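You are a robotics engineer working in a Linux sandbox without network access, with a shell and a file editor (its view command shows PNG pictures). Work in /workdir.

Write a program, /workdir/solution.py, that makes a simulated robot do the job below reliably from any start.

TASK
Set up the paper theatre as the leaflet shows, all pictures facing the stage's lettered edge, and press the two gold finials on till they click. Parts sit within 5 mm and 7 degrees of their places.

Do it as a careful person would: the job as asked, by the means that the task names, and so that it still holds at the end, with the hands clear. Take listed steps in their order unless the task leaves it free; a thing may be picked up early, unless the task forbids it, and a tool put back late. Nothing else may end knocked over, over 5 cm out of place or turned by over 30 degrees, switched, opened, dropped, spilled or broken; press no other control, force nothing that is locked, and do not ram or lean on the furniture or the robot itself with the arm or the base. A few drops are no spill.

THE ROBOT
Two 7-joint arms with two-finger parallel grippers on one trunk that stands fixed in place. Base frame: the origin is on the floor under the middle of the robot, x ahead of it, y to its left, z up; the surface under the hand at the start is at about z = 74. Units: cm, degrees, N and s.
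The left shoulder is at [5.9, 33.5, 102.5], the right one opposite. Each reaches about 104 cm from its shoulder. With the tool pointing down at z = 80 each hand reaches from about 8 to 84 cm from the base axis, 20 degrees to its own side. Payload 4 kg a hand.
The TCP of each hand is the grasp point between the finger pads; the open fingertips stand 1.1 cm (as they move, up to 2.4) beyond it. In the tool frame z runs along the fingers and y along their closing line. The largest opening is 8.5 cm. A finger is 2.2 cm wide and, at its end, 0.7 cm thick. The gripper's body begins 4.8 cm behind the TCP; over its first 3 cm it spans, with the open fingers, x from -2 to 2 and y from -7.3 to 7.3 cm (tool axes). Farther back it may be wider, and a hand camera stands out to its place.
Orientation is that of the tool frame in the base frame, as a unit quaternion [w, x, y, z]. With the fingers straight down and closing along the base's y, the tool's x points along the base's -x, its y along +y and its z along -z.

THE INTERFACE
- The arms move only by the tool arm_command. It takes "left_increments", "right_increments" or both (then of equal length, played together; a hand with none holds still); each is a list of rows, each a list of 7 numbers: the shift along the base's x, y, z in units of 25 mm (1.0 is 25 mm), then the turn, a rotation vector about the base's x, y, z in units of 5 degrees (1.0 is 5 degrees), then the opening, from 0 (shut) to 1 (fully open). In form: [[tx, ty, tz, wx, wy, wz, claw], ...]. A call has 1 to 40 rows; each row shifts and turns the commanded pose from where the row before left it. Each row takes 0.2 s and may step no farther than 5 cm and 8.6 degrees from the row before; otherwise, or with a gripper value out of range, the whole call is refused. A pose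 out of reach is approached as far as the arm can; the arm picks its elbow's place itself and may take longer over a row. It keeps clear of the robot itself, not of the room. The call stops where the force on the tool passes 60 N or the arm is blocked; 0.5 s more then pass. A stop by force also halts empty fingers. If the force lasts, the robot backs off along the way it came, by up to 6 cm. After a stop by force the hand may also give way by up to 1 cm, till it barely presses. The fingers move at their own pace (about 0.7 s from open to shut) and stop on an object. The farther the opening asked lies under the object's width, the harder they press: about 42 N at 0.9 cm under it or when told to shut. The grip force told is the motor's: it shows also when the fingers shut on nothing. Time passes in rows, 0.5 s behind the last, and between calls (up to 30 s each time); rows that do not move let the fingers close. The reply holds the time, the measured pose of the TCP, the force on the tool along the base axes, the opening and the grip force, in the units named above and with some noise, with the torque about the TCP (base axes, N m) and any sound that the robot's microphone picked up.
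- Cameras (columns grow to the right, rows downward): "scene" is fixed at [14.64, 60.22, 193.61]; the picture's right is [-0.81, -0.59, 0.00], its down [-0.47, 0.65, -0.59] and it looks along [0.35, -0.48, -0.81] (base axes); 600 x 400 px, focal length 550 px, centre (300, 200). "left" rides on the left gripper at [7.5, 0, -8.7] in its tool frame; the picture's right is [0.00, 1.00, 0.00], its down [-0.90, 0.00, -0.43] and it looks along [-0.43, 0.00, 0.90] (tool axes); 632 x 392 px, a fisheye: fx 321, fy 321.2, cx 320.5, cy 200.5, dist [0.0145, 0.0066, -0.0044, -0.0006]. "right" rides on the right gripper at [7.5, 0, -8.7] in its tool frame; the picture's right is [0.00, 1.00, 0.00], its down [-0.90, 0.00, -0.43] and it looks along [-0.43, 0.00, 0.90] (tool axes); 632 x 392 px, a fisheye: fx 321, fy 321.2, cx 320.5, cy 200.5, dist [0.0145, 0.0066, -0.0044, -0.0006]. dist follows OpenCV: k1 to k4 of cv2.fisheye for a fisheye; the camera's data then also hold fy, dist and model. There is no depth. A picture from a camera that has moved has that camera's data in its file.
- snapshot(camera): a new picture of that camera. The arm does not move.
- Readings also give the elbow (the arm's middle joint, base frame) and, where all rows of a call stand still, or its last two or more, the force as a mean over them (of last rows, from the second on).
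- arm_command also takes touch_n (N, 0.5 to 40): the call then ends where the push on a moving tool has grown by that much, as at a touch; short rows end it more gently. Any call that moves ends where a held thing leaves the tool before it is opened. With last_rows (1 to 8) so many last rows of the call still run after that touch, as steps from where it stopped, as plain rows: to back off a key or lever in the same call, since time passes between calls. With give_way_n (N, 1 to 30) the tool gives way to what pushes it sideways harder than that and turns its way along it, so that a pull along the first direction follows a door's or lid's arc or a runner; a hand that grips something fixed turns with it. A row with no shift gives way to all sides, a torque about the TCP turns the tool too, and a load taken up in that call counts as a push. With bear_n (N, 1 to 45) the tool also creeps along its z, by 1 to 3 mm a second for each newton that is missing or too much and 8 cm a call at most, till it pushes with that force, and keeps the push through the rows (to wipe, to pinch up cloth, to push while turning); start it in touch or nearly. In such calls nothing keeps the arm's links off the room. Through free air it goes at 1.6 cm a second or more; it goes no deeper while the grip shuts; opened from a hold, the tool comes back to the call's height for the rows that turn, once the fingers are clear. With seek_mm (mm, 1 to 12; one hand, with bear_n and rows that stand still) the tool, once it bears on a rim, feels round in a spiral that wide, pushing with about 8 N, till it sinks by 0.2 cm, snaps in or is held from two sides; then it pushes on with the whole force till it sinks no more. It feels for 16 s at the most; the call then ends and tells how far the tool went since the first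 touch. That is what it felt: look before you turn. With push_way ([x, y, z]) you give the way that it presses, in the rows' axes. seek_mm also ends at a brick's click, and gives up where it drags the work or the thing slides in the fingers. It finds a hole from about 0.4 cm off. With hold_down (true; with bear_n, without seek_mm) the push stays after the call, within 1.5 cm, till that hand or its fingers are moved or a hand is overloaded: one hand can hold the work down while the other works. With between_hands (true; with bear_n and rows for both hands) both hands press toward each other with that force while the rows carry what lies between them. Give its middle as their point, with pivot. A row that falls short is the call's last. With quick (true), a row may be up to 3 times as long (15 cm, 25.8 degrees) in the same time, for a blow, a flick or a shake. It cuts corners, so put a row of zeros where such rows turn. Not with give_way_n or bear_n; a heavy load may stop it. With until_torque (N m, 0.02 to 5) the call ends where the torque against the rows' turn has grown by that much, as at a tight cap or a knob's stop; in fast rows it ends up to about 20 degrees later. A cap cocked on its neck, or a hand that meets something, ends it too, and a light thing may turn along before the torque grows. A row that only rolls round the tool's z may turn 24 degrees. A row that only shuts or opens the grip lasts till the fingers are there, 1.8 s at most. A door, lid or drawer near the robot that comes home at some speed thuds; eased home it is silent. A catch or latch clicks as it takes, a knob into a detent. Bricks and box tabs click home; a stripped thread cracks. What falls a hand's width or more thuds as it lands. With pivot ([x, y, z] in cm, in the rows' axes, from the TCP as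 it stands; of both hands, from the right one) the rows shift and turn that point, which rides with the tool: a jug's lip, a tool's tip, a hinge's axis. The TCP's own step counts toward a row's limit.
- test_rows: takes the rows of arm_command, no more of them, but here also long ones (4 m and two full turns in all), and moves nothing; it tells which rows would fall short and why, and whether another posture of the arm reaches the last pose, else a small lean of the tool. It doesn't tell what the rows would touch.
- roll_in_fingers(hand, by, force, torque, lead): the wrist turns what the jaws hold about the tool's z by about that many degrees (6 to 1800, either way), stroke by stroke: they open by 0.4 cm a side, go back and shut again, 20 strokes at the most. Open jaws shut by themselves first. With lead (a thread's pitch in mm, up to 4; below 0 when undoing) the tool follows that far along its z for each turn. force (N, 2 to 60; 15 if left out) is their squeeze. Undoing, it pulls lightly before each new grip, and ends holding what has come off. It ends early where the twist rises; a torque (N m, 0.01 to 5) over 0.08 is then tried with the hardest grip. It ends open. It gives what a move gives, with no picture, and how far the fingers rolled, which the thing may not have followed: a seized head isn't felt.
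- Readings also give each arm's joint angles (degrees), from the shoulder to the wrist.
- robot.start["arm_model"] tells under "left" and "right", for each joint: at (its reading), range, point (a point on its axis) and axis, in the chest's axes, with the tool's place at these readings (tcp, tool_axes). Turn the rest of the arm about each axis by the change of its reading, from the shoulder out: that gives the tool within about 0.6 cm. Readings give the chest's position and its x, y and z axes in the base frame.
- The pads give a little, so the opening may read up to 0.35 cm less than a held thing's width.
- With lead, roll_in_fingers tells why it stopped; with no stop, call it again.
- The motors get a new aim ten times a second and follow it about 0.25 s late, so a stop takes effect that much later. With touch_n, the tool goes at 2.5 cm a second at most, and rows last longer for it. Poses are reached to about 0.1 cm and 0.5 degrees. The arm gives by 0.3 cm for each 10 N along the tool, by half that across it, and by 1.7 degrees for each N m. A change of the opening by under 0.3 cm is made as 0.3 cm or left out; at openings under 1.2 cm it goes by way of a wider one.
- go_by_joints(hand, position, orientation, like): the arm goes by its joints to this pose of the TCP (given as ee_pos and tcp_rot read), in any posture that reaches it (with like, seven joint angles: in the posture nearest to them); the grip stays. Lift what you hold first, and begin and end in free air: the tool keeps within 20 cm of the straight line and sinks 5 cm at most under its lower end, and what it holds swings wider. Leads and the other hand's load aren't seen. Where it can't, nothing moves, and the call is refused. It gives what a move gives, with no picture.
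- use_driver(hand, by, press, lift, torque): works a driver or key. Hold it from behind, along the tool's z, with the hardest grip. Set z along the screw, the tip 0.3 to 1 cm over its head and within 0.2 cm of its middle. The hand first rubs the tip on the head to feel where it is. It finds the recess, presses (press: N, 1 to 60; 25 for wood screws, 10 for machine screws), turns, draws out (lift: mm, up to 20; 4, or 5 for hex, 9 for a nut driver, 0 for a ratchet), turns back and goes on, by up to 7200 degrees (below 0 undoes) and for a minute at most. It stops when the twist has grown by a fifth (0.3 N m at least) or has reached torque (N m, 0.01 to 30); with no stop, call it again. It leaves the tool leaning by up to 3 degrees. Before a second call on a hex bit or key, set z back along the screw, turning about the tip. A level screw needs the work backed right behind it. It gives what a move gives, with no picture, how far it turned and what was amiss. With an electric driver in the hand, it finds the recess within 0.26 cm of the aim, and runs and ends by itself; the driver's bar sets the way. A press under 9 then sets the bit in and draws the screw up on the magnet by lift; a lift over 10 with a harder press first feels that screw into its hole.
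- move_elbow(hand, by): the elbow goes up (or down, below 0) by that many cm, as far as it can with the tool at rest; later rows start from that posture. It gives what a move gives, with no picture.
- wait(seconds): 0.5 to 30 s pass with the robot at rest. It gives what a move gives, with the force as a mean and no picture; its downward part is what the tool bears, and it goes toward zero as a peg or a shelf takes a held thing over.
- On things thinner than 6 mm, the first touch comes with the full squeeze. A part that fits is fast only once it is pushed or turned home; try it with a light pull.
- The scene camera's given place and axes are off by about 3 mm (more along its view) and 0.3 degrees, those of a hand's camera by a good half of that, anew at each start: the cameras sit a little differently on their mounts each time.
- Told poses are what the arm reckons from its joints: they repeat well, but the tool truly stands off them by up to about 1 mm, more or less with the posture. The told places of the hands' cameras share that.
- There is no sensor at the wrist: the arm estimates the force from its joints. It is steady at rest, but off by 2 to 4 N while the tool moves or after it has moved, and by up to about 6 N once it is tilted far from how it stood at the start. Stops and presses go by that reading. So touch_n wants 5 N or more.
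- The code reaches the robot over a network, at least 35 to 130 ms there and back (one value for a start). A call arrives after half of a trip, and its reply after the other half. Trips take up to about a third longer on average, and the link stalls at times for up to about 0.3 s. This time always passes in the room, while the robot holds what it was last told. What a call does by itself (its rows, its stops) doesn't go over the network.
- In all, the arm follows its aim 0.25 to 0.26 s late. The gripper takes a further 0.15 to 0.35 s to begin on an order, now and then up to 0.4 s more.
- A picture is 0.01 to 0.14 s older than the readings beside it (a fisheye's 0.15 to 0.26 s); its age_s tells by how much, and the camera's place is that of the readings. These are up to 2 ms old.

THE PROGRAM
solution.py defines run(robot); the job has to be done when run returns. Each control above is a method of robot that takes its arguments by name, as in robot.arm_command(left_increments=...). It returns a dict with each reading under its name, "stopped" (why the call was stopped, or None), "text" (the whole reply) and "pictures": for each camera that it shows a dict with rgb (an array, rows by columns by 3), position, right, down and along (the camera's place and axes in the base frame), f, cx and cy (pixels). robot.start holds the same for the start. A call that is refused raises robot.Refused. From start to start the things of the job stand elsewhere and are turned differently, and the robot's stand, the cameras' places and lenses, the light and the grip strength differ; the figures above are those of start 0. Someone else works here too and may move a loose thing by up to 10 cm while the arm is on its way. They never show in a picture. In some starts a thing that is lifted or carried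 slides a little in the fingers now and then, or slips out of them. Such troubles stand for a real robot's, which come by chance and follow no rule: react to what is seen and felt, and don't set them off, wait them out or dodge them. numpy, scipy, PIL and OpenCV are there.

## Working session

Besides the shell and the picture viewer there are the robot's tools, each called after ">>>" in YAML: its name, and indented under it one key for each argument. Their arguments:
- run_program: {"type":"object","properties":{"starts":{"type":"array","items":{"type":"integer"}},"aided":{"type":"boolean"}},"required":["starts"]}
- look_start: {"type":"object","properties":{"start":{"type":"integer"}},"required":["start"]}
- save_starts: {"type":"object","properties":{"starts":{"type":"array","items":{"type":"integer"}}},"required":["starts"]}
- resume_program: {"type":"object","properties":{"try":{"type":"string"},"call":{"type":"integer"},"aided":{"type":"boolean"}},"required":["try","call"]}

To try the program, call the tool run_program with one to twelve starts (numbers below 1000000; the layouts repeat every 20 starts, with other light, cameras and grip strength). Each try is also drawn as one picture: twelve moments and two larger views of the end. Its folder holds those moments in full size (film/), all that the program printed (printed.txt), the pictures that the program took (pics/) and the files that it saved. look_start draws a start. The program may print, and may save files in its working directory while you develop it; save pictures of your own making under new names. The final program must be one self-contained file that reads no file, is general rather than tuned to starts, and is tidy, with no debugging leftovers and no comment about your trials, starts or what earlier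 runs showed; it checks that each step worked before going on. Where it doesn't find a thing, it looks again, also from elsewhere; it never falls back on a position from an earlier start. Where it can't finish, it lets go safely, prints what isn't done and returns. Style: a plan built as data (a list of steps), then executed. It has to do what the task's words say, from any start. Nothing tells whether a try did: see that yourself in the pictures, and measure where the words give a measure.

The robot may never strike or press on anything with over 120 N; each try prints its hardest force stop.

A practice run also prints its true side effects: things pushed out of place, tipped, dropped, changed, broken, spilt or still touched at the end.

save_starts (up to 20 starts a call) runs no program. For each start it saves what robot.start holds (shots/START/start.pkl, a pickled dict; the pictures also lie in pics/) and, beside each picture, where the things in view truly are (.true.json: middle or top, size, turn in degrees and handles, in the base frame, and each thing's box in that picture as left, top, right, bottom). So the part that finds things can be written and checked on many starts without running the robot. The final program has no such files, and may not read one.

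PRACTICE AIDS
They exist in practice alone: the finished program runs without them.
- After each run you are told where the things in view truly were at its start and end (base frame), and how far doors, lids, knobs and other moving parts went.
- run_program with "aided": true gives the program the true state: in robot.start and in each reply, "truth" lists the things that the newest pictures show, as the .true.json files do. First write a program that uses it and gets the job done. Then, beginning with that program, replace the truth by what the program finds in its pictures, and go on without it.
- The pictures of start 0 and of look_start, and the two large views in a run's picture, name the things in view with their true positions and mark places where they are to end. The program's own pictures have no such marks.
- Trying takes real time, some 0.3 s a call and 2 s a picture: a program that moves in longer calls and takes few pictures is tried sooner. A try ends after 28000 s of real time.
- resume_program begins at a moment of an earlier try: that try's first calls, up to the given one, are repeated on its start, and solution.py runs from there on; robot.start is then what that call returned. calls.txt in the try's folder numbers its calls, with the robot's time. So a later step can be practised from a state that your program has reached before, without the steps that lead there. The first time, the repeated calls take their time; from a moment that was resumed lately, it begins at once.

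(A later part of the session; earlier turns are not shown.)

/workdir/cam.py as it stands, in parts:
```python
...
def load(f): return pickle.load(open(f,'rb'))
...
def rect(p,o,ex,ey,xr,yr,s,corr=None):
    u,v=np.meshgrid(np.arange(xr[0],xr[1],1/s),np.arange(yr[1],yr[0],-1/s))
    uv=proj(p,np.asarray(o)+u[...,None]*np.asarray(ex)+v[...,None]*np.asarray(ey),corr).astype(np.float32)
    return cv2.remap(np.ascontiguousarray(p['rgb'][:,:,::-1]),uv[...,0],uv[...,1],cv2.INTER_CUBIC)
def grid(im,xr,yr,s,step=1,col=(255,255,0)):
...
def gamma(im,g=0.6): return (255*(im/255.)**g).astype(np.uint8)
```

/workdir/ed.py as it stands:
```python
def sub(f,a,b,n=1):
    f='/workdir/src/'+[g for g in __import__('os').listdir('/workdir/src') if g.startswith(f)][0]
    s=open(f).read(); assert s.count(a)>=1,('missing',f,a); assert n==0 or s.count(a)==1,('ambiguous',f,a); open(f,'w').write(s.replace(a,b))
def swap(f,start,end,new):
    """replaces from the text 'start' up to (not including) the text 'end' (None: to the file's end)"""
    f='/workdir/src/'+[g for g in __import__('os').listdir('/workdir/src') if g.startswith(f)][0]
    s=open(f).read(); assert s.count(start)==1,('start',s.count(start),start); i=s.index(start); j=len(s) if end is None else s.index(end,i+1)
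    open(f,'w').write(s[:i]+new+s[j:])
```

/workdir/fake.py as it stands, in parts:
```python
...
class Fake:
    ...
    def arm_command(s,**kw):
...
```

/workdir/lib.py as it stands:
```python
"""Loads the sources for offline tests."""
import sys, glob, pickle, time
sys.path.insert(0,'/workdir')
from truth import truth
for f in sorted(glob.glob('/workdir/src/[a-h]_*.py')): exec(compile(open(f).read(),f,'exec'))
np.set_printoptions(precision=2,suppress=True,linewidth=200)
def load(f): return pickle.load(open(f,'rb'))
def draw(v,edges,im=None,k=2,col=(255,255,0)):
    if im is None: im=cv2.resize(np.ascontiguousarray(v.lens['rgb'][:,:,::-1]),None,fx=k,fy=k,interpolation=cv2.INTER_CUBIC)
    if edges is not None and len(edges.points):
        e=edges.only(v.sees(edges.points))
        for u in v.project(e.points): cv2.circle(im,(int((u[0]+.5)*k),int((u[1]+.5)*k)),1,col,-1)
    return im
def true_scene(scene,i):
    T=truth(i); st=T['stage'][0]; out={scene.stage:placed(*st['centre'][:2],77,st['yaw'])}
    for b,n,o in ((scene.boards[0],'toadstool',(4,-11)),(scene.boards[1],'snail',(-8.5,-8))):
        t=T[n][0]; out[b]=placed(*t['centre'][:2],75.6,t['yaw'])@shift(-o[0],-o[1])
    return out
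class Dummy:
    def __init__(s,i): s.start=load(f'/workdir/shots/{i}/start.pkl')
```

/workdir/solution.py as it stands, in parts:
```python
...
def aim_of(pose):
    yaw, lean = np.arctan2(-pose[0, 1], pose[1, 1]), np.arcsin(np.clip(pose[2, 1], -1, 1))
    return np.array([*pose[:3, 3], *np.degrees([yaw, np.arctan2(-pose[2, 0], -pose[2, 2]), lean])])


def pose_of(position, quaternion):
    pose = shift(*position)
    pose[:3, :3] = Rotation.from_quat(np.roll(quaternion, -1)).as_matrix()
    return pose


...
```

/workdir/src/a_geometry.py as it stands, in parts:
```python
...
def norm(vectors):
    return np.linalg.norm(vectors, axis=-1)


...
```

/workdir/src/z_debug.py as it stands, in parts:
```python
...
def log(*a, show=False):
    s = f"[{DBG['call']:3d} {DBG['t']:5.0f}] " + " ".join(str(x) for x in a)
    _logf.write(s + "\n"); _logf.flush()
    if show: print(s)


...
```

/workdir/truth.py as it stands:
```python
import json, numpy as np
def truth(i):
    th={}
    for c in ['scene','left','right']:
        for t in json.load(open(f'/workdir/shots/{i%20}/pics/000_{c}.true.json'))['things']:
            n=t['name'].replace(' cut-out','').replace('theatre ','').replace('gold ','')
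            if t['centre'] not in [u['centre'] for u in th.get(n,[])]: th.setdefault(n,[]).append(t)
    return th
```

```bash
cd /workdir && cut -c1-250 runs/006_start1/log.txt | grep -A30 "STEP 9" | head -24; echo; cut -c1-250 runs/006_start3/log.txt | grep -A75 "STEP 5" | head -80
```

```text
[144   271] STEP 9 set_part right pink flower cpu 21
[145   276] arm_ l 22  [ 39.98  39.91 105.02  59.9    0.11   0.2 ] F [-1.  -2.4 -0.2] M [ 0.22 -0.21  0.01] op 1.48 0.1  
[146   278] arm_ r 1  [ 38.98 -36.02 105.01 -60.26   0.14   0.21] F [-0.2  0.3  1. ] M [-0.02 -0.03  0.04] op 1.51 0.0  
[147   281] arm_ r 8  [ 51.12 -36.26  85.97 -86.76  -0.     0.  ] F [1.2 1.6 0.9] M [-0.3   0.09 -0.02] op 1.51 0.1  
[148   281] snapshot right
[148   281] fit track slab share 0.89 n 370 moved [0.07 0.03 0.  ] [ 0.    0.   -0.09] spread [0.01 0.01 0.   0.   0.   0.08] at [ 62.36 -36.68  75.6 ] -86.9 
[148   281] fit measure pink flower share 0.93 n 152 moved [ 0.   -0.03  0.01] [-0.7   0.01  0.04] spread [0.02 0.02 0.02 0.25 0.19 0.2 ] at [ 62.38 -28.17  74.41] -86.9 [(148, [62.3, -28.0, 78.9], -87.0, 0)]
[149   284] arm_ r 7  [ 62.55 -28.74  87.85 -86.69 -10.16  -0.6 ] F [-0.3  0.  -1.6] M [-0.04 -0.13  0.05] op 1.51 0.0  
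[150   287] arm_ r 4 {'touch_n': 12} [ 62.48 -28.67  83.88 -86.71 -10.16  -0.44] F [-0.2  1.3 -0.2] M [-0.13 -0.04  0.06] op 1.51 0.0  
[151   288] arm_ r 2  [ 62.52 -28.74  83.88 -87.22  -9.92  -1.06] F [-0.2  0.1 -0.1] M [ 0.08 -0.06 -0.03] op 1.51 0.0  
[152   289] arm_ r 2  [ 62.46 -28.66  83.84 -86.69 -10.16  -0.6 ] F [-0.7  0.  -0.6] M [ 0.01 -0.05 -0.05] op 1.51 0.0  
[153   290] arm_ r 2  [ 62.63 -28.71  83.91 -86.75  -9.92  -0.86] F [ 0.6  0.9 -1.2] M [-0.14  0.07  0.06] op 1.51 0.1  
[154   291] arm_ r 1  [ 62.63 -28.71  83.9  -86.75  -9.92  -0.86] F [ 0.6  1.  -1.4] M [-0.15  0.06  0.05] op 0.29 33.6  
[155   292] arm_ r 3  [ 62.59 -28.7   85.94 -86.75  -9.92  -0.86] F [0.4 0.4 0.2] M [-0.11  0.03 -0.03] op 0.36 0.1  
[156   293] arm_ r 19  [ 62.6  -28.72  89.08 -86.75  -9.92  -0.86] F [-0.9  0.4 -1.8] M [-0.02 -0.14  0.04] op 0.0 27.9 {'stopped in row 1 (right hand)': 'the held thing left the tool; the commanded pose is now the measured one'} STOP stopped in row 
[156   293] TEXT 'time: 293.2\nleft_ee_pos: [40.0, 39.9, 105.01]\nleft_tcp_rot: [-0.001, -0.499, 0.866, 0.003]\nleft_wrist_force: [0.3, -1.7, -1.5]\nleft_moment: [0.13, -0.01, -0.01]\nleft_opening: 1.48\nleft_grasp_force: 0.1\nleft_joint angles: [-7.
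[156   293] TROUBLE the pink flower slipped out of the fingers
[156   293] Traceback (most recent call last):
  File "solution.py", line 1680, in run
    _run(Spy(robot))
    ~~~~^^^^^^^^^^^^
  File "solution.py", line 1542, in run
    action(rig, *arguments)
    ~~~~~~^^^^^^^^^^^^^^^^^

[ 59    99] STEP 5 set_part right apple tree cpu 8
[ 60   104] arm_ l 21  [ 40.02  40.11 105.03  59.85  -0.17  -0.3 ] F [-0.5 -1.8 -0.5] M [0.28 0.06 0.11] op 1.47 0.1  
[ 61   105] arm_ r 1  [ 39.11 -35.93 105.09 -59.9   -0.14  -0.21] F [-0.6  0.4 -0.2] M [-0.16  0.    0.08] op 1.47 0.0  
[ 62   108] arm_ r 8  [ 59.27 -31.18  91.99 -90.     0.08   0.08] F [-0.1 -0.3  0. ] M [-0.05  0.07  0.06] op 1.47 0.1  
[ 63   108] snapshot right
[ 63   108] fit track slab share 0.76 n 527 moved [0.06 0.2  0.  ] [0.   0.   0.17] spread [0.01 0.01 0.   0.   0.   0.06] at [ 65.33 -32.31  75.6 ] -89.9 
[ 63   108] fit measure apple tree share 0.91 n 171 moved [-0.    0.01  0.01] [1.2  0.11 0.03] spread [0.02 0.03 0.02 0.2  0.16 0.2 ] at [ 74.33 -23.79  74.41] -89.9 [(63, [74.1, -24.0, 80.7], -90.0, 2)]
[ 64   111] arm_ r 7  [ 74.11 -23.87  88.89 -90.17  -0.33   1.13] F [-0.5  0.3  0.5] M [-0.12 -0.03  0.09] op 1.47 0.0  
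[ 65   114] arm_ r 4 {'touch_n': 12} [ 74.07 -23.81  84.73 -89.84   0.     1.13] F [ 0.3 -0.1  2.1] M [-0.05  0.    0.25] op 1.47 0.0  
[ 66   115] arm_ r 2  [ 74.09 -23.81  84.78 -89.84   0.     1.3 ] F [ 0.2 -0.1  2.2] M [-0.04  0.    0.24] op 1.47 0.1  
[ 67   116] arm_ r 2  [ 74.15 -23.79  84.64 -89.84   0.     1.13] F [-0.1  0.   0.8] M [-0.07 -0.02  0.22] op 1.47 0.0  
[ 68   117] arm_ r 2  [ 74.15 -23.82  84.78 -89.84   0.     1.3 ] F [ 0.2  0.3 -0.1] M [-0.11  0.04  0.19] op 1.47 0.1  
[ 69   118] arm_ r 1  [ 74.14 -23.82  84.78 -89.84   0.     1.13] F [-0.2  0.4  0.1] M [-0.11  0.06  0.19] op 0.27 27.4  
[ 70   119] arm_ r 3  [ 74.15 -23.84  86.85 -89.84  -0.16   1.3 ] F [-0.1  0.9 -1.4] M [-0.25  0.05 -0.13] op 0.27 27.9  
[ 71   123] arm_ r 14  [  64.25   -1.36   88.27 -152.71   -0.05   -0.22] F [ 0.  -0.1  0.2] M [-0.07  0.01 -0.04] op 0.27 27.5  
[ 72   123] snapshot right
[ 72   123] fit track slab share 0.95 n 166 moved [-0.09 -0.07  0.  ] [0.   0.   0.21] spread [0.02 0.01 0.   0.   0.   0.1 ] at [56.   -0.67 77.  ] -152.7 
[ 73   124] arm_ r 2  [  64.37   -1.2    87.82 -153.18   -0.03    0.36] F [1.  0.4 0. ] M [-0.08  0.18 -0.01] op 0.27 27.8  
[ 74   125] arm_ r 2  [  64.46   -1.28   87.73 -152.71    0.08   -0.14] F [ 0.4  0.  -0.1] M [-0.05  0.1   0.  ] op 0.27 27.7  
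[ 75   126] arm_ r 2  [  64.38   -1.19   87.82 -152.71    0.08   -0.14] F [ 0.5  0.2 -0.3] M [-0.12  0.08 -0.02] op 0.27 27.9  
[ 76   128] arm_ r 6 {'touch_n': 8} [  64.4    -1.21   87.39 -152.71    0.08   -0.14] F [-0.3  0.3  1.3] M [-0.18  0.    0.04] op 0.27 27.2 {'stopped in row 5 (right hand)': "the force on the tool changed by as much as was asked; the commanded pose n
[ 76   128] TEXT 'time: 127.5\nleft_ee_pos: [40.02, 40.1, 105.03]\nleft_tcp_rot: [0.0, -0.499, 0.867, -0.003]\nleft_wrist_force: [-0.7, 0.1, -1.3]\nleft_moment: [0.06, -0.03, -0.02]\nleft_opening: 1.47\nleft_grasp_force: 0.0\nleft_joint angles: [-36.
[ 77   129] arm_ r 3  [  64.4    -1.24   89.59 -152.71    0.08   -0.14] F [ 1.  -0.7 -2.1] M [-0.04  0.28  0.03] op 0.27 27.5  
[ 78   132] arm_ r 15  [  35.97  -10.01  100.97 -179.88    0.46    0.34] F [ 1.2  0.  -0.9] M [-0.05  0.21  0.02] op 0.27 28.2  
[ 79   134] arm_ l 1  [ 40.02  40.11 105.03  59.85  -0.17  -0.3 ] F [-0.7  0.  -1.1] M [0.16 0.08 0.06] op 8.52 0.1  
[ 80   137] arm_ l 10  [ 36.04   8.41 100.4   29.77 -39.89   0.2 ] F [-0.5 -0.1 -1.7] M [-0.07  0.28 -0.1 ] op 8.52 0.0  
[ 81   137] snapshot left
[ 81   137] fit measure apple tree share 1.00 n 143 moved [-0.07 -0.06 -0.04] [-0.   -0.33 -0.  ] spread [0.03 0.03 0.03 0.   0.22 0.  ] at [ 35.71 -10.01  90.58] -179.9 [(81, [35.8, -10.0, 96.9], -180.0, 1)]
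[ 82   140] arm_ l 10  [ 40.01  40.05 105.08  60.    -0.21  -0.14] F [-0.6 -0.4  0.5] M [ 0.08 -0.03  0.1 ] op 8.52 0.0  
[ 83   144] arm_ r 15  [  64.58   -1.19   88.37 -152.71   -0.25   -0.06] F [1.  0.9 0.1] M [-0.12  0.22  0.05] op 0.27 27.8  
[ 84   144] snapshot right
[ 84   144] fit track slab share 0.89 n 151 moved [-0.03 -0.    0.  ] [ 0.    0.   -0.01] spread [0.02 0.01 0.   0.   0.   0.1 ] at [56.03 -0.66 77.  ] -152.7 
[ 85   145] arm_ r 2  [  64.58   -1.15   87.8  -152.71   -0.25   -0.06] F [-0.2 -0.5  0.7] M [0.11 0.07 0.05] op 0.27 27.8  
[ 86   146] arm_ r 6 {'touch_n': 8} [  64.56   -1.25   87.   -152.71   -0.11    0.03] F [0.8 0.5 0.6] M [-0.2   0.05  0.11] op 0.27 27.7 {'stopped in row 6 (right hand)': "the force on the tool changed by as much as was asked; the commanded pose now 
[ 86   146] TEXT 'time: 146.4\nleft_ee_pos: [40.01, 40.04, 105.08]\nleft_tcp_rot: [-0.001, -0.501, 0.866, -0.002]\nleft_wrist_force: [-1.2, -1.5, 0.1]\nleft_moment: [0.25, -0.04, -0.04]\nleft_opening: 8.52\nleft_grasp_force: 0.1\nleft_joint angles: [
[ 87   148] arm_ r 3  [  64.53   -1.08   89.28 -152.59   -0.17   -0.2 ] F [ 0.6  0.6 -0.2] M [0.   0.09 0.03] op 0.27 27.7  
[ 88   151] arm_ r 15  [  36.03  -10.04  100.94 -179.89   -0.34    0.  ] F [0.5 0.8 0. ] M [-0.1   0.04 -0.01] op 0.27 28.0  
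[ 89   154] arm_ l 10  [ 35.95   8.44 100.29  29.96 -39.83   0.  ] F [-1.3 -1.1 -1.2] M [0.12 0.15 0.09] op 8.52 0.1  
[ 90   154] snapshot left
[ 90   154] fit measure apple tree share 1.00 n 144 moved [ 0.06 -0.05 -0.02] [ 0.    0.19 -0.  ] spread [0.03 0.03 0.03 0.   0.22 0.  ] at [35.85 -9.97 90.51] -179.8 [(90, [35.9, -10.0, 96.8], -180.0, 0)]
[ 91   157] arm_ l 10  [ 40.    39.98 104.98  59.9   -0.26   0.02] F [-0.9  0.  -0.9] M [0.02 0.05 0.01] op 8.52 0.0  
[ 92   161] arm_ r 15  [  64.61   -1.12   88.47 -152.93   -0.11    0.03] F [-0.3  0.8  1. ] M [-0.23 -0.08  0.1 ] op 0.27 28.0  
[ 93   161] snapshot right
[ 93   161] fit track slab share 0.89 n 148 moved [0.01 0.01 0.  ] [ 0.    0.   -0.02] spread [0.02 0.01 0.   0.   0.   0.11] at [56.03 -0.67 77.  ] -152.7 
[ 94   162] arm_ r 2  [  64.62   -1.15   87.85 -152.93   -0.22    0.05] F [0.5 0.6 1. ] M [-0.17  0.12  0.1 ] op 0.27 27.7  
[ 95   163] arm_ r 2  [  64.73   -1.06   87.77 -152.46    0.36    0.03] F [-0.1  0.2  0.3] M [-0.11 -0.01  0.05] op 0.27 27.4  
[ 96   164] arm_ r 2  [  64.62   -1.14   87.83 -152.93   -0.14   -0.08] F [-0.2  0.4 -0.2] M [-0.12  0.04  0.02] op 0.27 28.0  
[ 97   166] arm_ r 6 {'touch_n': 8} [  64.65   -1.2    87.13 -152.93   -0.      0.  ] F [0.7 0.5 1.4] M [-0.19  0.25  0.03] op 0.27 27.9 {'stopped in row 6 (right hand)': "the force on the tool changed by as much as was asked; the commanded pose now 
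[ 97   166] TEXT 'time: 165.5\nleft_ee_pos: [40.0, 39.98, 104.99]\nleft_tcp_rot: [-0.002, -0.499, 0.866, -0.001]\nleft_wrist_force: [-0.9, 0.4, -0.9]\nleft_moment: [-0.08, 0.02, -0.01]\nleft_opening: 8.52\nleft_grasp_force: 0.0\nleft_joint angles: [-
[ 98   167] arm_ r 3  [  64.61   -1.16   89.33 -152.82   -0.14   -0.08] F [ 0.7 -1.1 -0.7] M [ 0.17  0.1  -0.02] op 0.27 27.4  
[ 99   170] arm_ r 15  [  36.    -10.01  100.97 -179.77    0.      0.23] F [0.5 0.2 0.3] M [0.03 0.17 0.03] op 0.27 27.6  
[100   173] arm_ l 10  [ 35.81   8.44 100.24  29.74 -39.96  -0.04] F [ 1.6 -0.1 -1.5] M [ 0.02  0.47 -0.19] op 8.52 0.1  
[101   173] snapshot left
[101   173] fit measure apple tree share 1.00 n 142 moved [-0.02 -0.06  0.04] [ 0.   -0.18  0.  ] spread [0.03 0.03 0.03 0.   0.22 0.  ] at [35.78 -9.99 90.59] -179.8 [(101, [35.8, -10.0, 96.9], -180.0, 0)]
[102   176] arm_ l 10  [ 40.    39.96 105.1   60.1   -0.02  -0.26] F [-1.3 -0.3 -1.9] M [ 0.08 -0.03 -0.05] op 8.52 0.1  
[103   180] arm_ r 15  [  64.63   -1.09   88.45 -153.07    0.06   -0.25] F [ 0.1  0.1 -0.1] M [-0.13  0.09 -0.08] op 0.27 27.6  
[104   180] snapshot right
[104   180] fit track slab share 0.89 n 152 moved [0.01 0.03 0.  ] [0.   0.   0.03] spread [0.02 0.01 0.   0.   0.   0.1 ] at [56.03 -0.7  77.  ] -152.7 
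[105   181] arm_ r 2  [  64.58   -1.2    87.77 -152.59   -0.2     0.17] F [0.8 0.5 0.6] M [-0.11  0.26  0.02] op 0.27 27.7  
[106   182] arm_ r 2  [  64.69   -1.13   87.71 -152.59   -0.06    0.25] F [0.5 1.1 1. ] M [-0.19  0.2   0.04] op 0.27 28.5  
[107   183] arm_ r 2  [  64.55   -1.19   87.83 -152.59   -0.58   -0.45] F [ 0.5  1.7 -0.4] M [-0.34  0.16  0.04] op 0.27 28.1  
[108   184] arm_ r 6 {'touch_n': 8} [  64.58   -1.16   87.38 -152.59   -0.58   -0.45] F [0.8 0.7 1. ] M [-0.19  0.23  0.14] op 0.27 27.9 {'stopped in row 5 (right hand)': "the force on the tool changed by as much as was asked; the commanded pose now 
[108   184] TEXT 'time: 184.5\nleft_ee_pos: [40.0, 39.95, 105.1]\nleft_tcp_rot: [0.001, -0.501, 0.866, -0.002]\nleft_wrist_force: [-0.4, 0.3, -1.2]\nleft_moment: [-0.1, 0.03, 0.01]\nleft_opening: 8.52\nleft_grasp_force: 0.0\nleft_joint angles: [-36.3
[109   186] arm_ r 3  [  64.56   -1.2    89.54 -152.59   -0.58   -0.45] F [ 1.5  1.  -0.6] M [-0.1   0.24 -0.01] op 0.27 27.8  
[110   187] arm_ r 2  [  64.65   -1.23   87.84 -153.18   -0.2     0.16] F [-0.2 -0.1 -0.1] M [0.07 0.01 0.  ] op 0.27 27.5  
[111   188] arm_ r 2  [  64.69   -1.26   87.73 -152.59   -0.2     0.17] F [-0.4  0.  -0.3] M [0.06 0.01 0.04] op 0.27 27.7  
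[112   189] arm_ r 2  [  64.72   -1.32   87.81 -152.59   -0.08   -0.33] F [ 0.4  0.5 -0.3] M [-0.04  0.14  0.02] op 0.27 27.9  
[113   190] arm_ r 6 {'touch_n': 8} [  64.63   -1.32   87.04 -152.59    0.06   -0.25] F [-0.1  0.7  1.8] M [-0.14  0.1   0.09] op 0.27 27.7 {'stopped in row 6 (right hand)': "the force on the tool changed by as much as was asked; the commanded pose n
[113   190] TEXT 'time: 190.4\nleft_ee_pos: [40.0, 39.95, 105.1]\nleft_tcp_rot: [0.001, -0.501, 0.866, -0.002]\nleft_wrist_force: [-1.2, 1.0, -1.1]\nleft_moment: [-0.28, -0.13, 0.02]\nleft_opening: 8.52\nleft_grasp_force: 0.1\nleft_joint angles: [-36
[114   192] arm_ r 3  [  64.66   -1.35   89.28 -152.59   -0.08   -0.33] F [ 0.7  0.1 -0.9] M [ 0.06  0.09 -0.07] op 0.27 27.8  
[115   195] arm_ r 15  [  35.97  -10.01  100.98 -179.77   -0.23    0.23] F [1.7 1.  0.8] M [-0.11  0.22 -0.01] op 0.27 28.3  
[116   198] arm_ l 10  [ 35.8    8.5  100.33  30.03 -39.8    0.15] F [-0.9 -0.3 -0.6] M [ 0.02  0.07 -0.1 ] op 8.52 0.1  
[117   198] snapshot left
[117   198] fit measure apple tree share 1.00 n 143 moved [ 0.01 -0.07 -0.03] [-0.   -0.06  0.  ] spread [0.03 0.03 0.03 0.   0.23 0.  ] at [35.8  -9.99 90.55] -179.8 [(117, [35.9, -10.0, 96.9], -180.0, 0)]
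[118   201] arm_ l 10  [ 39.96  40.09 105.04  60.    -0.43  -0.28] F [-0.6 -1.8 -0.6] M [0.2  0.02 0.01] op 8.52 0.2  
[118   201] TROUBLE the apple tree won't go into its place
```

```bash
cd /workdir
cat > tmp/x1.py <<'E'


def run(robot):
    np.set_printoptions(precision=2, suppress=True, linewidth=200)
    def go(rows, tag, **kw):
        r = robot.arm_command(right_increments=[[*(np.array(m, float) / (2.5, 2.5, 2.5, 5, 5, 5)).tolist(), 0] for m in rows], **kw)
        print(tag, aim_of(pose_of(r['right_ee_pos'], r['right_tcp_rot'])), 'F', r.get('right_mean force', r['right_wrist_force']), 'M', r['right_moment'], r['time'], r['stopped'] or '',
              {k: v for k, v in r.items() if not k.startswith(('left', 'right', 'chest', 'stopped')) and k not in ('time', 'text', 'pictures', 'truth')} or '')
        return r
    Z = [0] * 6
    go([[0, 0, 1, 0, 0, 0], Z], 'up 1')
    for i in range(6): go([[0.03, 0, 0, 0, 0, 0], Z], 'x+.03')
    for i in range(3): go([[-0.06, 0, 0, 0, 0, 0], Z], 'x-.06')
    for i in range(6): go([[0, 0, 0, 0, 0, .15], Z], 'rz+.15')
    for i in range(3): go([[0, 0, 0, 0, 0, -.3], Z], 'rz-.3')
    for i in range(3):
        go([[0, 0, 0.5, 0, 0, 0], Z], 'up'); go([[0, 0, -0.5, 0, 0, 0], Z], 'down')
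    for i in range(3):
        go([[0, 0, 0.5, 0, 0, 1.5], [0, 0, -0.5, 0, 0, -1.5], Z], 'there+back')
    go([[0, 0, -1, 0, 0, 0], Z, Z, Z], 'down 1')
    for i in range(9): go([[0, 0, -.15, 0, 0, 0], Z, Z, Z], 'down .15')
    go([Z] * 5, 'bear', bear_n=10)
    go([Z] * 5, 'seek', bear_n=10, seek_mm=2.5)
E
cat src/[a-b]_*.py tmp/x1.py > solution.py
```

```text
(no output)
```

>>> resume_program:
  try: "006_start3"
  call: 85

```text
start 3: the program ran to its end; ended at 205 s after 40 calls; force stops 0; side effects: th apple tree is still touched; picture: runs/007_start3/film.png
truly, at the start (base frame, cm): theatre stage middle [56.0, -0.8, 75.5], turned -153.0 degrees; sky backdrop cut-out middle [75.1, 31.9, 82.6], turned -88.0 degrees; apple tree cut-out middle [74.1, -24.0, 80.7], turned -90.0 degrees; cottage cut-out middle [67.4, 25.1, 79.5], turned -88.0 degrees; fir tree cut-out middle [67.0, 36.1, 80.8], turned -88.0 degrees; pink flower cut-out middle [65.8, -24.0, 78.9], turned -90.0 degrees; sunflower cut-out middle [60.0, 34.4, 78.9], turned -88.0 degrees; tulip cut-out middle [60.4, 23.9, 78.8], turned -88.0 degrees; toadstool cut-out middle [53.3, 27.2, 77.2], turned -88.0 degrees; snail cut-out middle [57.3, -24.0, 77.1], turned -90.0 degrees; theatre post middle [75.8, -33.0, 83.9], turned -90.0 degrees; theatre post middle [68.8, -33.0, 83.9], turned -90.0 degrees; theatre arch middle [65.3, -40.8, 79.1], turned -180.0 degrees; gold finial middle [50.9, -22.1, 76.6], turned 152.0 degrees; gold finial middle [57.0, -34.9, 76.6], turned 64.0 degrees; slotted scenery board middle [64.1, 31.6, 74.8], turned -88.0 degrees
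truly, at the end (base frame, cm): theatre stage middle [56.0, -0.8, 75.5], turned -153.0 degrees; sky backdrop cut-out middle [75.1, 31.9, 82.6], turned -88.0 degrees; apple tree cut-out middle [64.5, -1.3, 82.1], turned -153.0 degrees; cottage cut-out middle [58.0, -4.6, 80.9], turned -153.0 degrees; fir tree cut-out middle [51.5, -8.0, 82.2], turned -153.0 degrees; pink flower cut-out middle [65.8, -24.0, 78.9], turned -90.0 degrees; sunflower cut-out middle [60.0, 34.4, 78.9], turned -88.0 degrees; tulip cut-out middle [60.4, 23.9, 78.8], turned -88.0 degrees; toadstool cut-out middle [53.3, 27.2, 77.2], turned -88.0 degrees; snail cut-out middle [57.3, -24.0, 77.1], turned -90.0 degrees; theatre post middle [75.8, -33.0, 83.9], turned -90.0 degrees; theatre post middle [68.8, -33.0, 83.9], turned -90.0 degrees; theatre arch middle [65.3, -40.8, 79.1], turned -180.0 degrees; gold finial middle [50.9, -22.1, 76.6], turned 152.0 degrees; gold finial middle [57.0, -34.9, 76.6], turned 64.0 degrees; paper theatre leaflet middle [93.8, -9.1, 87.3], turned -85.0 degrees
3   -0.25   -0.06] F [0.5, 0.4, 0.6] M [-0.1, 0.06, -0.07] 162.4  
rz-.3 [  64.53   -1.13   88.79 -152.59   -0.14   -0.08] F [0.7, 0.0, 0.5] M [-0.06, 0.08, -0.08] 163.4  
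up [  64.53   -1.15   89.31 -152.71   -0.25   -0.06] F [0.9, 0.5, -0.7] M [-0.14, 0.07, -0.09] 164.4  
down [  64.56   -1.14   88.81 -152.71   -0.25   -0.06] F [0.7, 0.5, 0.8] M [-0.08, 0.09, -0.05] 165.4  
up [  64.58   -1.14   89.32 -152.71   -0.25   -0.06] F [0.0, 1.0, -0.8] M [-0.14, 0.05, -0.11] 166.4  
down [  64.58   -1.13   88.81 -152.71   -0.25   -0.06] F [1.1, 0.7, 1.2] M [-0.1, 0.23, -0.02] 167.4  
up [  64.55   -1.13   89.33 -152.71   -0.25   -0.06] F [-0.6, 0.9, -0.5] M [-0.2, 0.01, -0.09] 168.3  
down [  64.58   -1.11   88.83 -152.71   -0.25   -0.06] F [0.4, 0.7, 2.3] M [-0.16, 0.18, 0.11] 169.3  
there+back [  64.51   -1.21   88.79 -152.59   -0.14   -0.08] F [0.7, 1.2, 1.4] M [-0.19, 0.25, 0.09] 170.5  
there+back [  64.53   -1.15   88.83 -152.59   -0.39   -0.14] F [0.4, 1.1, 0.6] M [-0.26, 0.14, 0.04] 171.7  
there+back [  64.56   -1.1    88.83 -152.59   -0.39   -0.14] F [0.0, 0.9, -0.4] M [-0.08, 0.03, -0.02] 172.9  
down 1 [  64.5    -1.16   87.83 -152.59   -0.39   -0.14] F [1.14, 0.79, -0.49] M [-0.13, 0.22, 0.06] 174.3  
down .15 [  64.49   -1.14   87.7  -152.59   -0.39   -0.14] F [0.53, 0.6, 0.0] M [-0.18, 0.15, 0.09] 175.7  
down .15 [  64.54   -1.15   87.51 -152.59   -0.39   -0.14] F [0.04, 0.87, 0.78] M [-0.16, 0.05, 0.09] 177.1  
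down .15 [  64.51   -1.16   87.37 -152.59   -0.39   -0.14] F [0.41, 0.52, 1.22] M [-0.11, 0.09, 0.09] 178.4  
down .15 [  64.54   -1.18   87.31 -152.59   -0.39   -0.14] F [0.66, 0.21, 2.5] M [-0.15, 0.08, 0.11] 179.8  
down .15 [  64.53   -1.17   87.28 -152.59   -0.45    0.11] F [0.88, -0.59, 4.42] M [-0.24, 0.05, 0.1] 181.2  
down .15 [  64.49   -1.22   87.07 -152.71   -0.45    0.11] F [0.44, -0.45, 4.82] M [-0.36, 0.1, 0.04] 182.6  
down .15 [  64.5    -1.2    87.06 -152.71   -0.2     0.17] F [-0.54, -1.9, 6.39] M [-0.33, 0.17, 0.04] 184.0  
down .15 [  64.52   -1.23   87.04 -152.59   -0.08    0.14] F [-1.83, -1.82, 7.7] M [-0.31, 0.21, 0.04] 185.4  
down .15 [  64.52   -1.18   86.44 -152.71   -0.42    0.22] F [0.57, -1.92, 0.89] M [-0.2, -0.07, 0.11] 186.8  
bear [  64.53   -1.16   86.18 -152.59   -0.31    0.19] F [-0.31, -2.03, 6.68] M [-0.22, 0.23, 0.14] 188.4  
seek [  64.62   -1.24   86.15 -152.93   -0.75   -0.17] F [0.62, -2.09, 8.21] M [-0.3, 0.16, 0.11] 205.2  {'the right tool went since the first touch': [0.07, -0.06, -0.02]}
```

```bash
cd /workdir && head -19 runs/007_start3/printed.txt
```

```text
up 1 [  64.54   -1.2    88.82 -152.59   -0.14   -0.08] F [0.5, -0.3, -1.1] M [0.02, 0.12, 0.03] 145.6  
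x+.03 [  64.61   -1.12   88.79 -152.59   -0.14   -0.08] F [-0.2, 0.6, -0.9] M [-0.09, -0.08, 0.0] 146.6  
x+.03 [  64.61   -1.13   88.81 -152.59   -0.14   -0.08] F [-0.1, 0.6, -0.8] M [-0.09, -0.07, 0.01] 147.5  
x+.03 [  64.61   -1.13   88.81 -152.59   -0.14   -0.08] F [-0.2, 0.6, -0.8] M [-0.1, -0.07, 0.01] 148.5  
x+.03 [  64.61   -1.13   88.8  -152.59   -0.14   -0.08] F [-0.1, 0.6, -0.8] M [-0.1, -0.06, 0.01] 149.5  
x+.03 [  64.61   -1.13   88.81 -152.59   -0.14   -0.08] F [-0.1, 0.7, -0.8] M [-0.12, -0.08, 0.01] 150.5  
x+.03 [  64.76   -1.14   88.79 -152.71   -0.14   -0.08] F [-0.3, 0.5, -0.3] M [-0.09, -0.08, -0.04] 151.5  
x-.06 [  64.6    -1.14   88.81 -152.59   -0.14   -0.08] F [0.7, 0.6, 0.0] M [-0.07, 0.1, -0.03] 152.5  
x-.06 [  64.6    -1.15   88.78 -152.59   -0.14   -0.08] F [0.7, 0.7, -0.1] M [-0.09, 0.1, -0.01] 153.5  
x-.06 [  64.6    -1.14   88.79 -152.59   -0.14   -0.08] F [0.7, 0.7, -0.2] M [-0.09, 0.11, -0.02] 154.5  
rz+.15 [  64.6    -1.15   88.79 -152.59   -0.14   -0.08] F [0.7, 0.7, -0.1] M [-0.08, 0.09, -0.02] 155.4  
rz+.15 [  64.53   -1.14   88.82 -152.23   -0.17   -0.19] F [0.4, 0.6, 0.6] M [-0.13, 0.06, -0.03] 156.4  
rz+.15 [  64.52   -1.13   88.8  -152.23   -0.14   -0.08] F [0.2, 0.8, 0.6] M [-0.17, 0.04, -0.04] 157.4  
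rz+.15 [  64.52   -1.13   88.8  -152.23   -0.14   -0.08] F [0.3, 0.7, 0.6] M [-0.14, 0.06, -0.04] 158.4  
rz+.15 [  64.53   -1.13   88.8  -151.76   -0.25   -0.06] F [0.4, 1.7, 0.8] M [-0.27, 0.05, -0.04] 159.4  
rz+.15 [  64.53   -1.13   88.8  -151.76   -0.25   -0.06] F [0.5, 1.8, 0.8] M [-0.28, 0.04, -0.05] 160.4  
rz-.3 [  64.53   -1.13   88.8  -152.23   -0.25   -0.06] F [0.6, 0.4, 0.6] M [-0.11, 0.08, -0.07] 161.4  
rz-.3 [  64.53   -1.13   88.8  -152.23   -0.25   -0.06] F [0.5, 0.4, 0.6] M [-0.1, 0.06, -0.07] 162.4  
rz-.3 [  64.53   -1.13   88.79 -152.59   -0.14   -0.08] F [0.7, 0.0, 0.5] M [-0.06, 0.08, -0.08] 163.4  
```

```bash
cd /workdir && cat > tmp/t8.py <<'E'
from cam import *
p=load('runs/004_start2/show_post.pkl'); r=p['reading']; print(r['right_ee_pos'],r['right_tcp_rot'],p['position'],[t for t in p['reply']['truth'] if 'post' in t['name']])
c=np.array([t for t in p['reply']['truth'] if 'post' in t['name'] and t['centre'][2]>85][0]['centre'])
d=c-p['position']; d[2]=0; d/=np.linalg.norm(d); ex=np.cross(d,[0,0,1])
a=grid(gamma(rect(p,c-[0,0,9.5],ex,[0,0,1],(-2,2),(-1,20),45)),(-2,2),(-1,20),45)
b=grid(gamma(rect(p,c-[0,0,9.5],ex,[0,0,1],(-1.5,1.5),(14,20),157.5)),(-1.5,1.5),(14,20),157.5,.5)
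e=grid(gamma(rect(p,c-[0,0,9.5],ex,[0,0,1],(-1.5,1.5),(-1,5),157.5)),(-1.5,1.5),(-1,5),157.5,.5)
q=load('runs/004_start2/arch_top.pkl'); im=cv2.resize(q['rgb'][::-1,::-1,::-1],None,fx=1.5,fy=1.5,interpolation=cv2.INTER_CUBIC)
im=cv2.copyMakeBorder(im,0,945-im.shape[0],0,0,0)
cv2.imwrite('tmp/a.png',np.hstack([a[:945],b[:945],e[:945],im]))
E
PYTHONPATH=. python3 tmp/t8.py
```

```text
Traceback (most recent call last):
  File "/workdir/tmp/t8.py", line 1, in <module>
    from cam import *
  File "/workdir/cam.py", line 1, in <module>
    import numpy as np, cv2, pickle
ModuleNotFoundError: No module named 'cv2'
```

View /workdir/tmp/a.png

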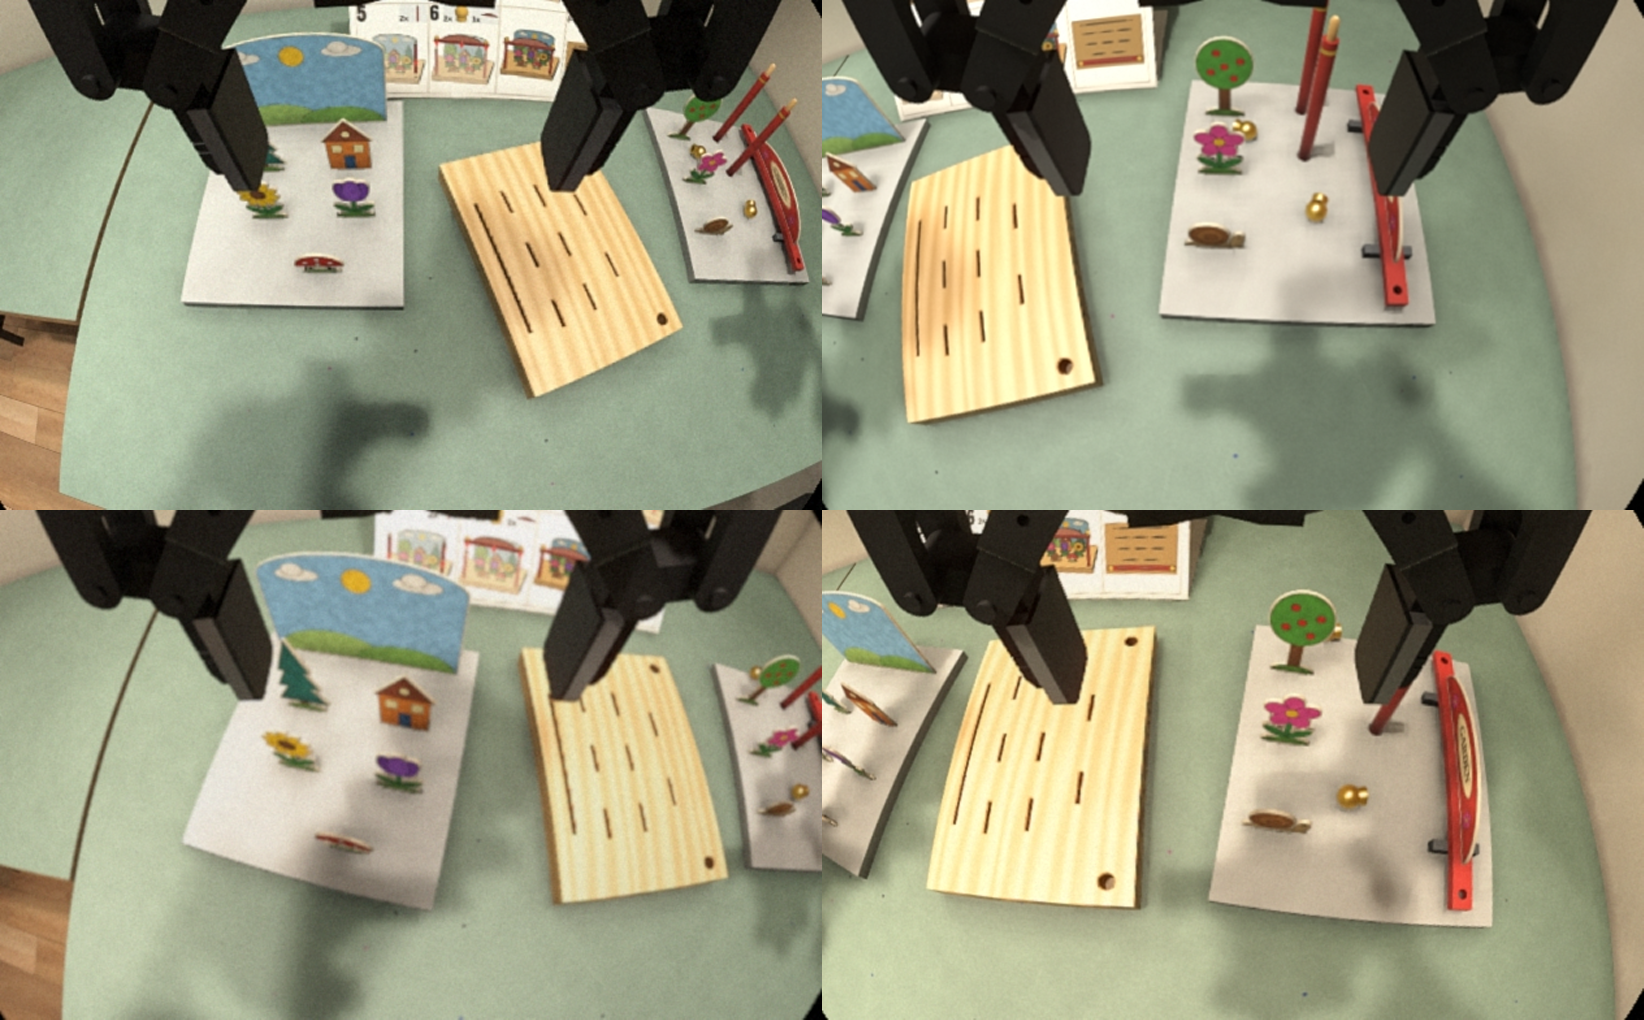

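```bash
cd /workdir && sed -i '1i import sys; sys.path.insert(0,"/workdir")' tmp/t8.py && python3 tmp/t8.py
```

```text
[48.07, -6.93, 109.0] [-0.001, 1.0, 0.001, 0.001] [ 47.99  10.72 103.53] [{'name': 'theatre post', 'centre': [71.6, -36.1, 83.9], 'size': [1.4, 1.4, 19.0], 'yaw': -91.0, 'tilt': 0, 'foot_top_z': [74.4, 93.4]}, {'name': 'theatre post', 'centre': [48.1, -6.9, 101.9], 'size': [1.4, 1.4, 19.0], 'yaw': -180.0, 'tilt': 0, 'foot_top_z': [92.4, 111.4]}]
```

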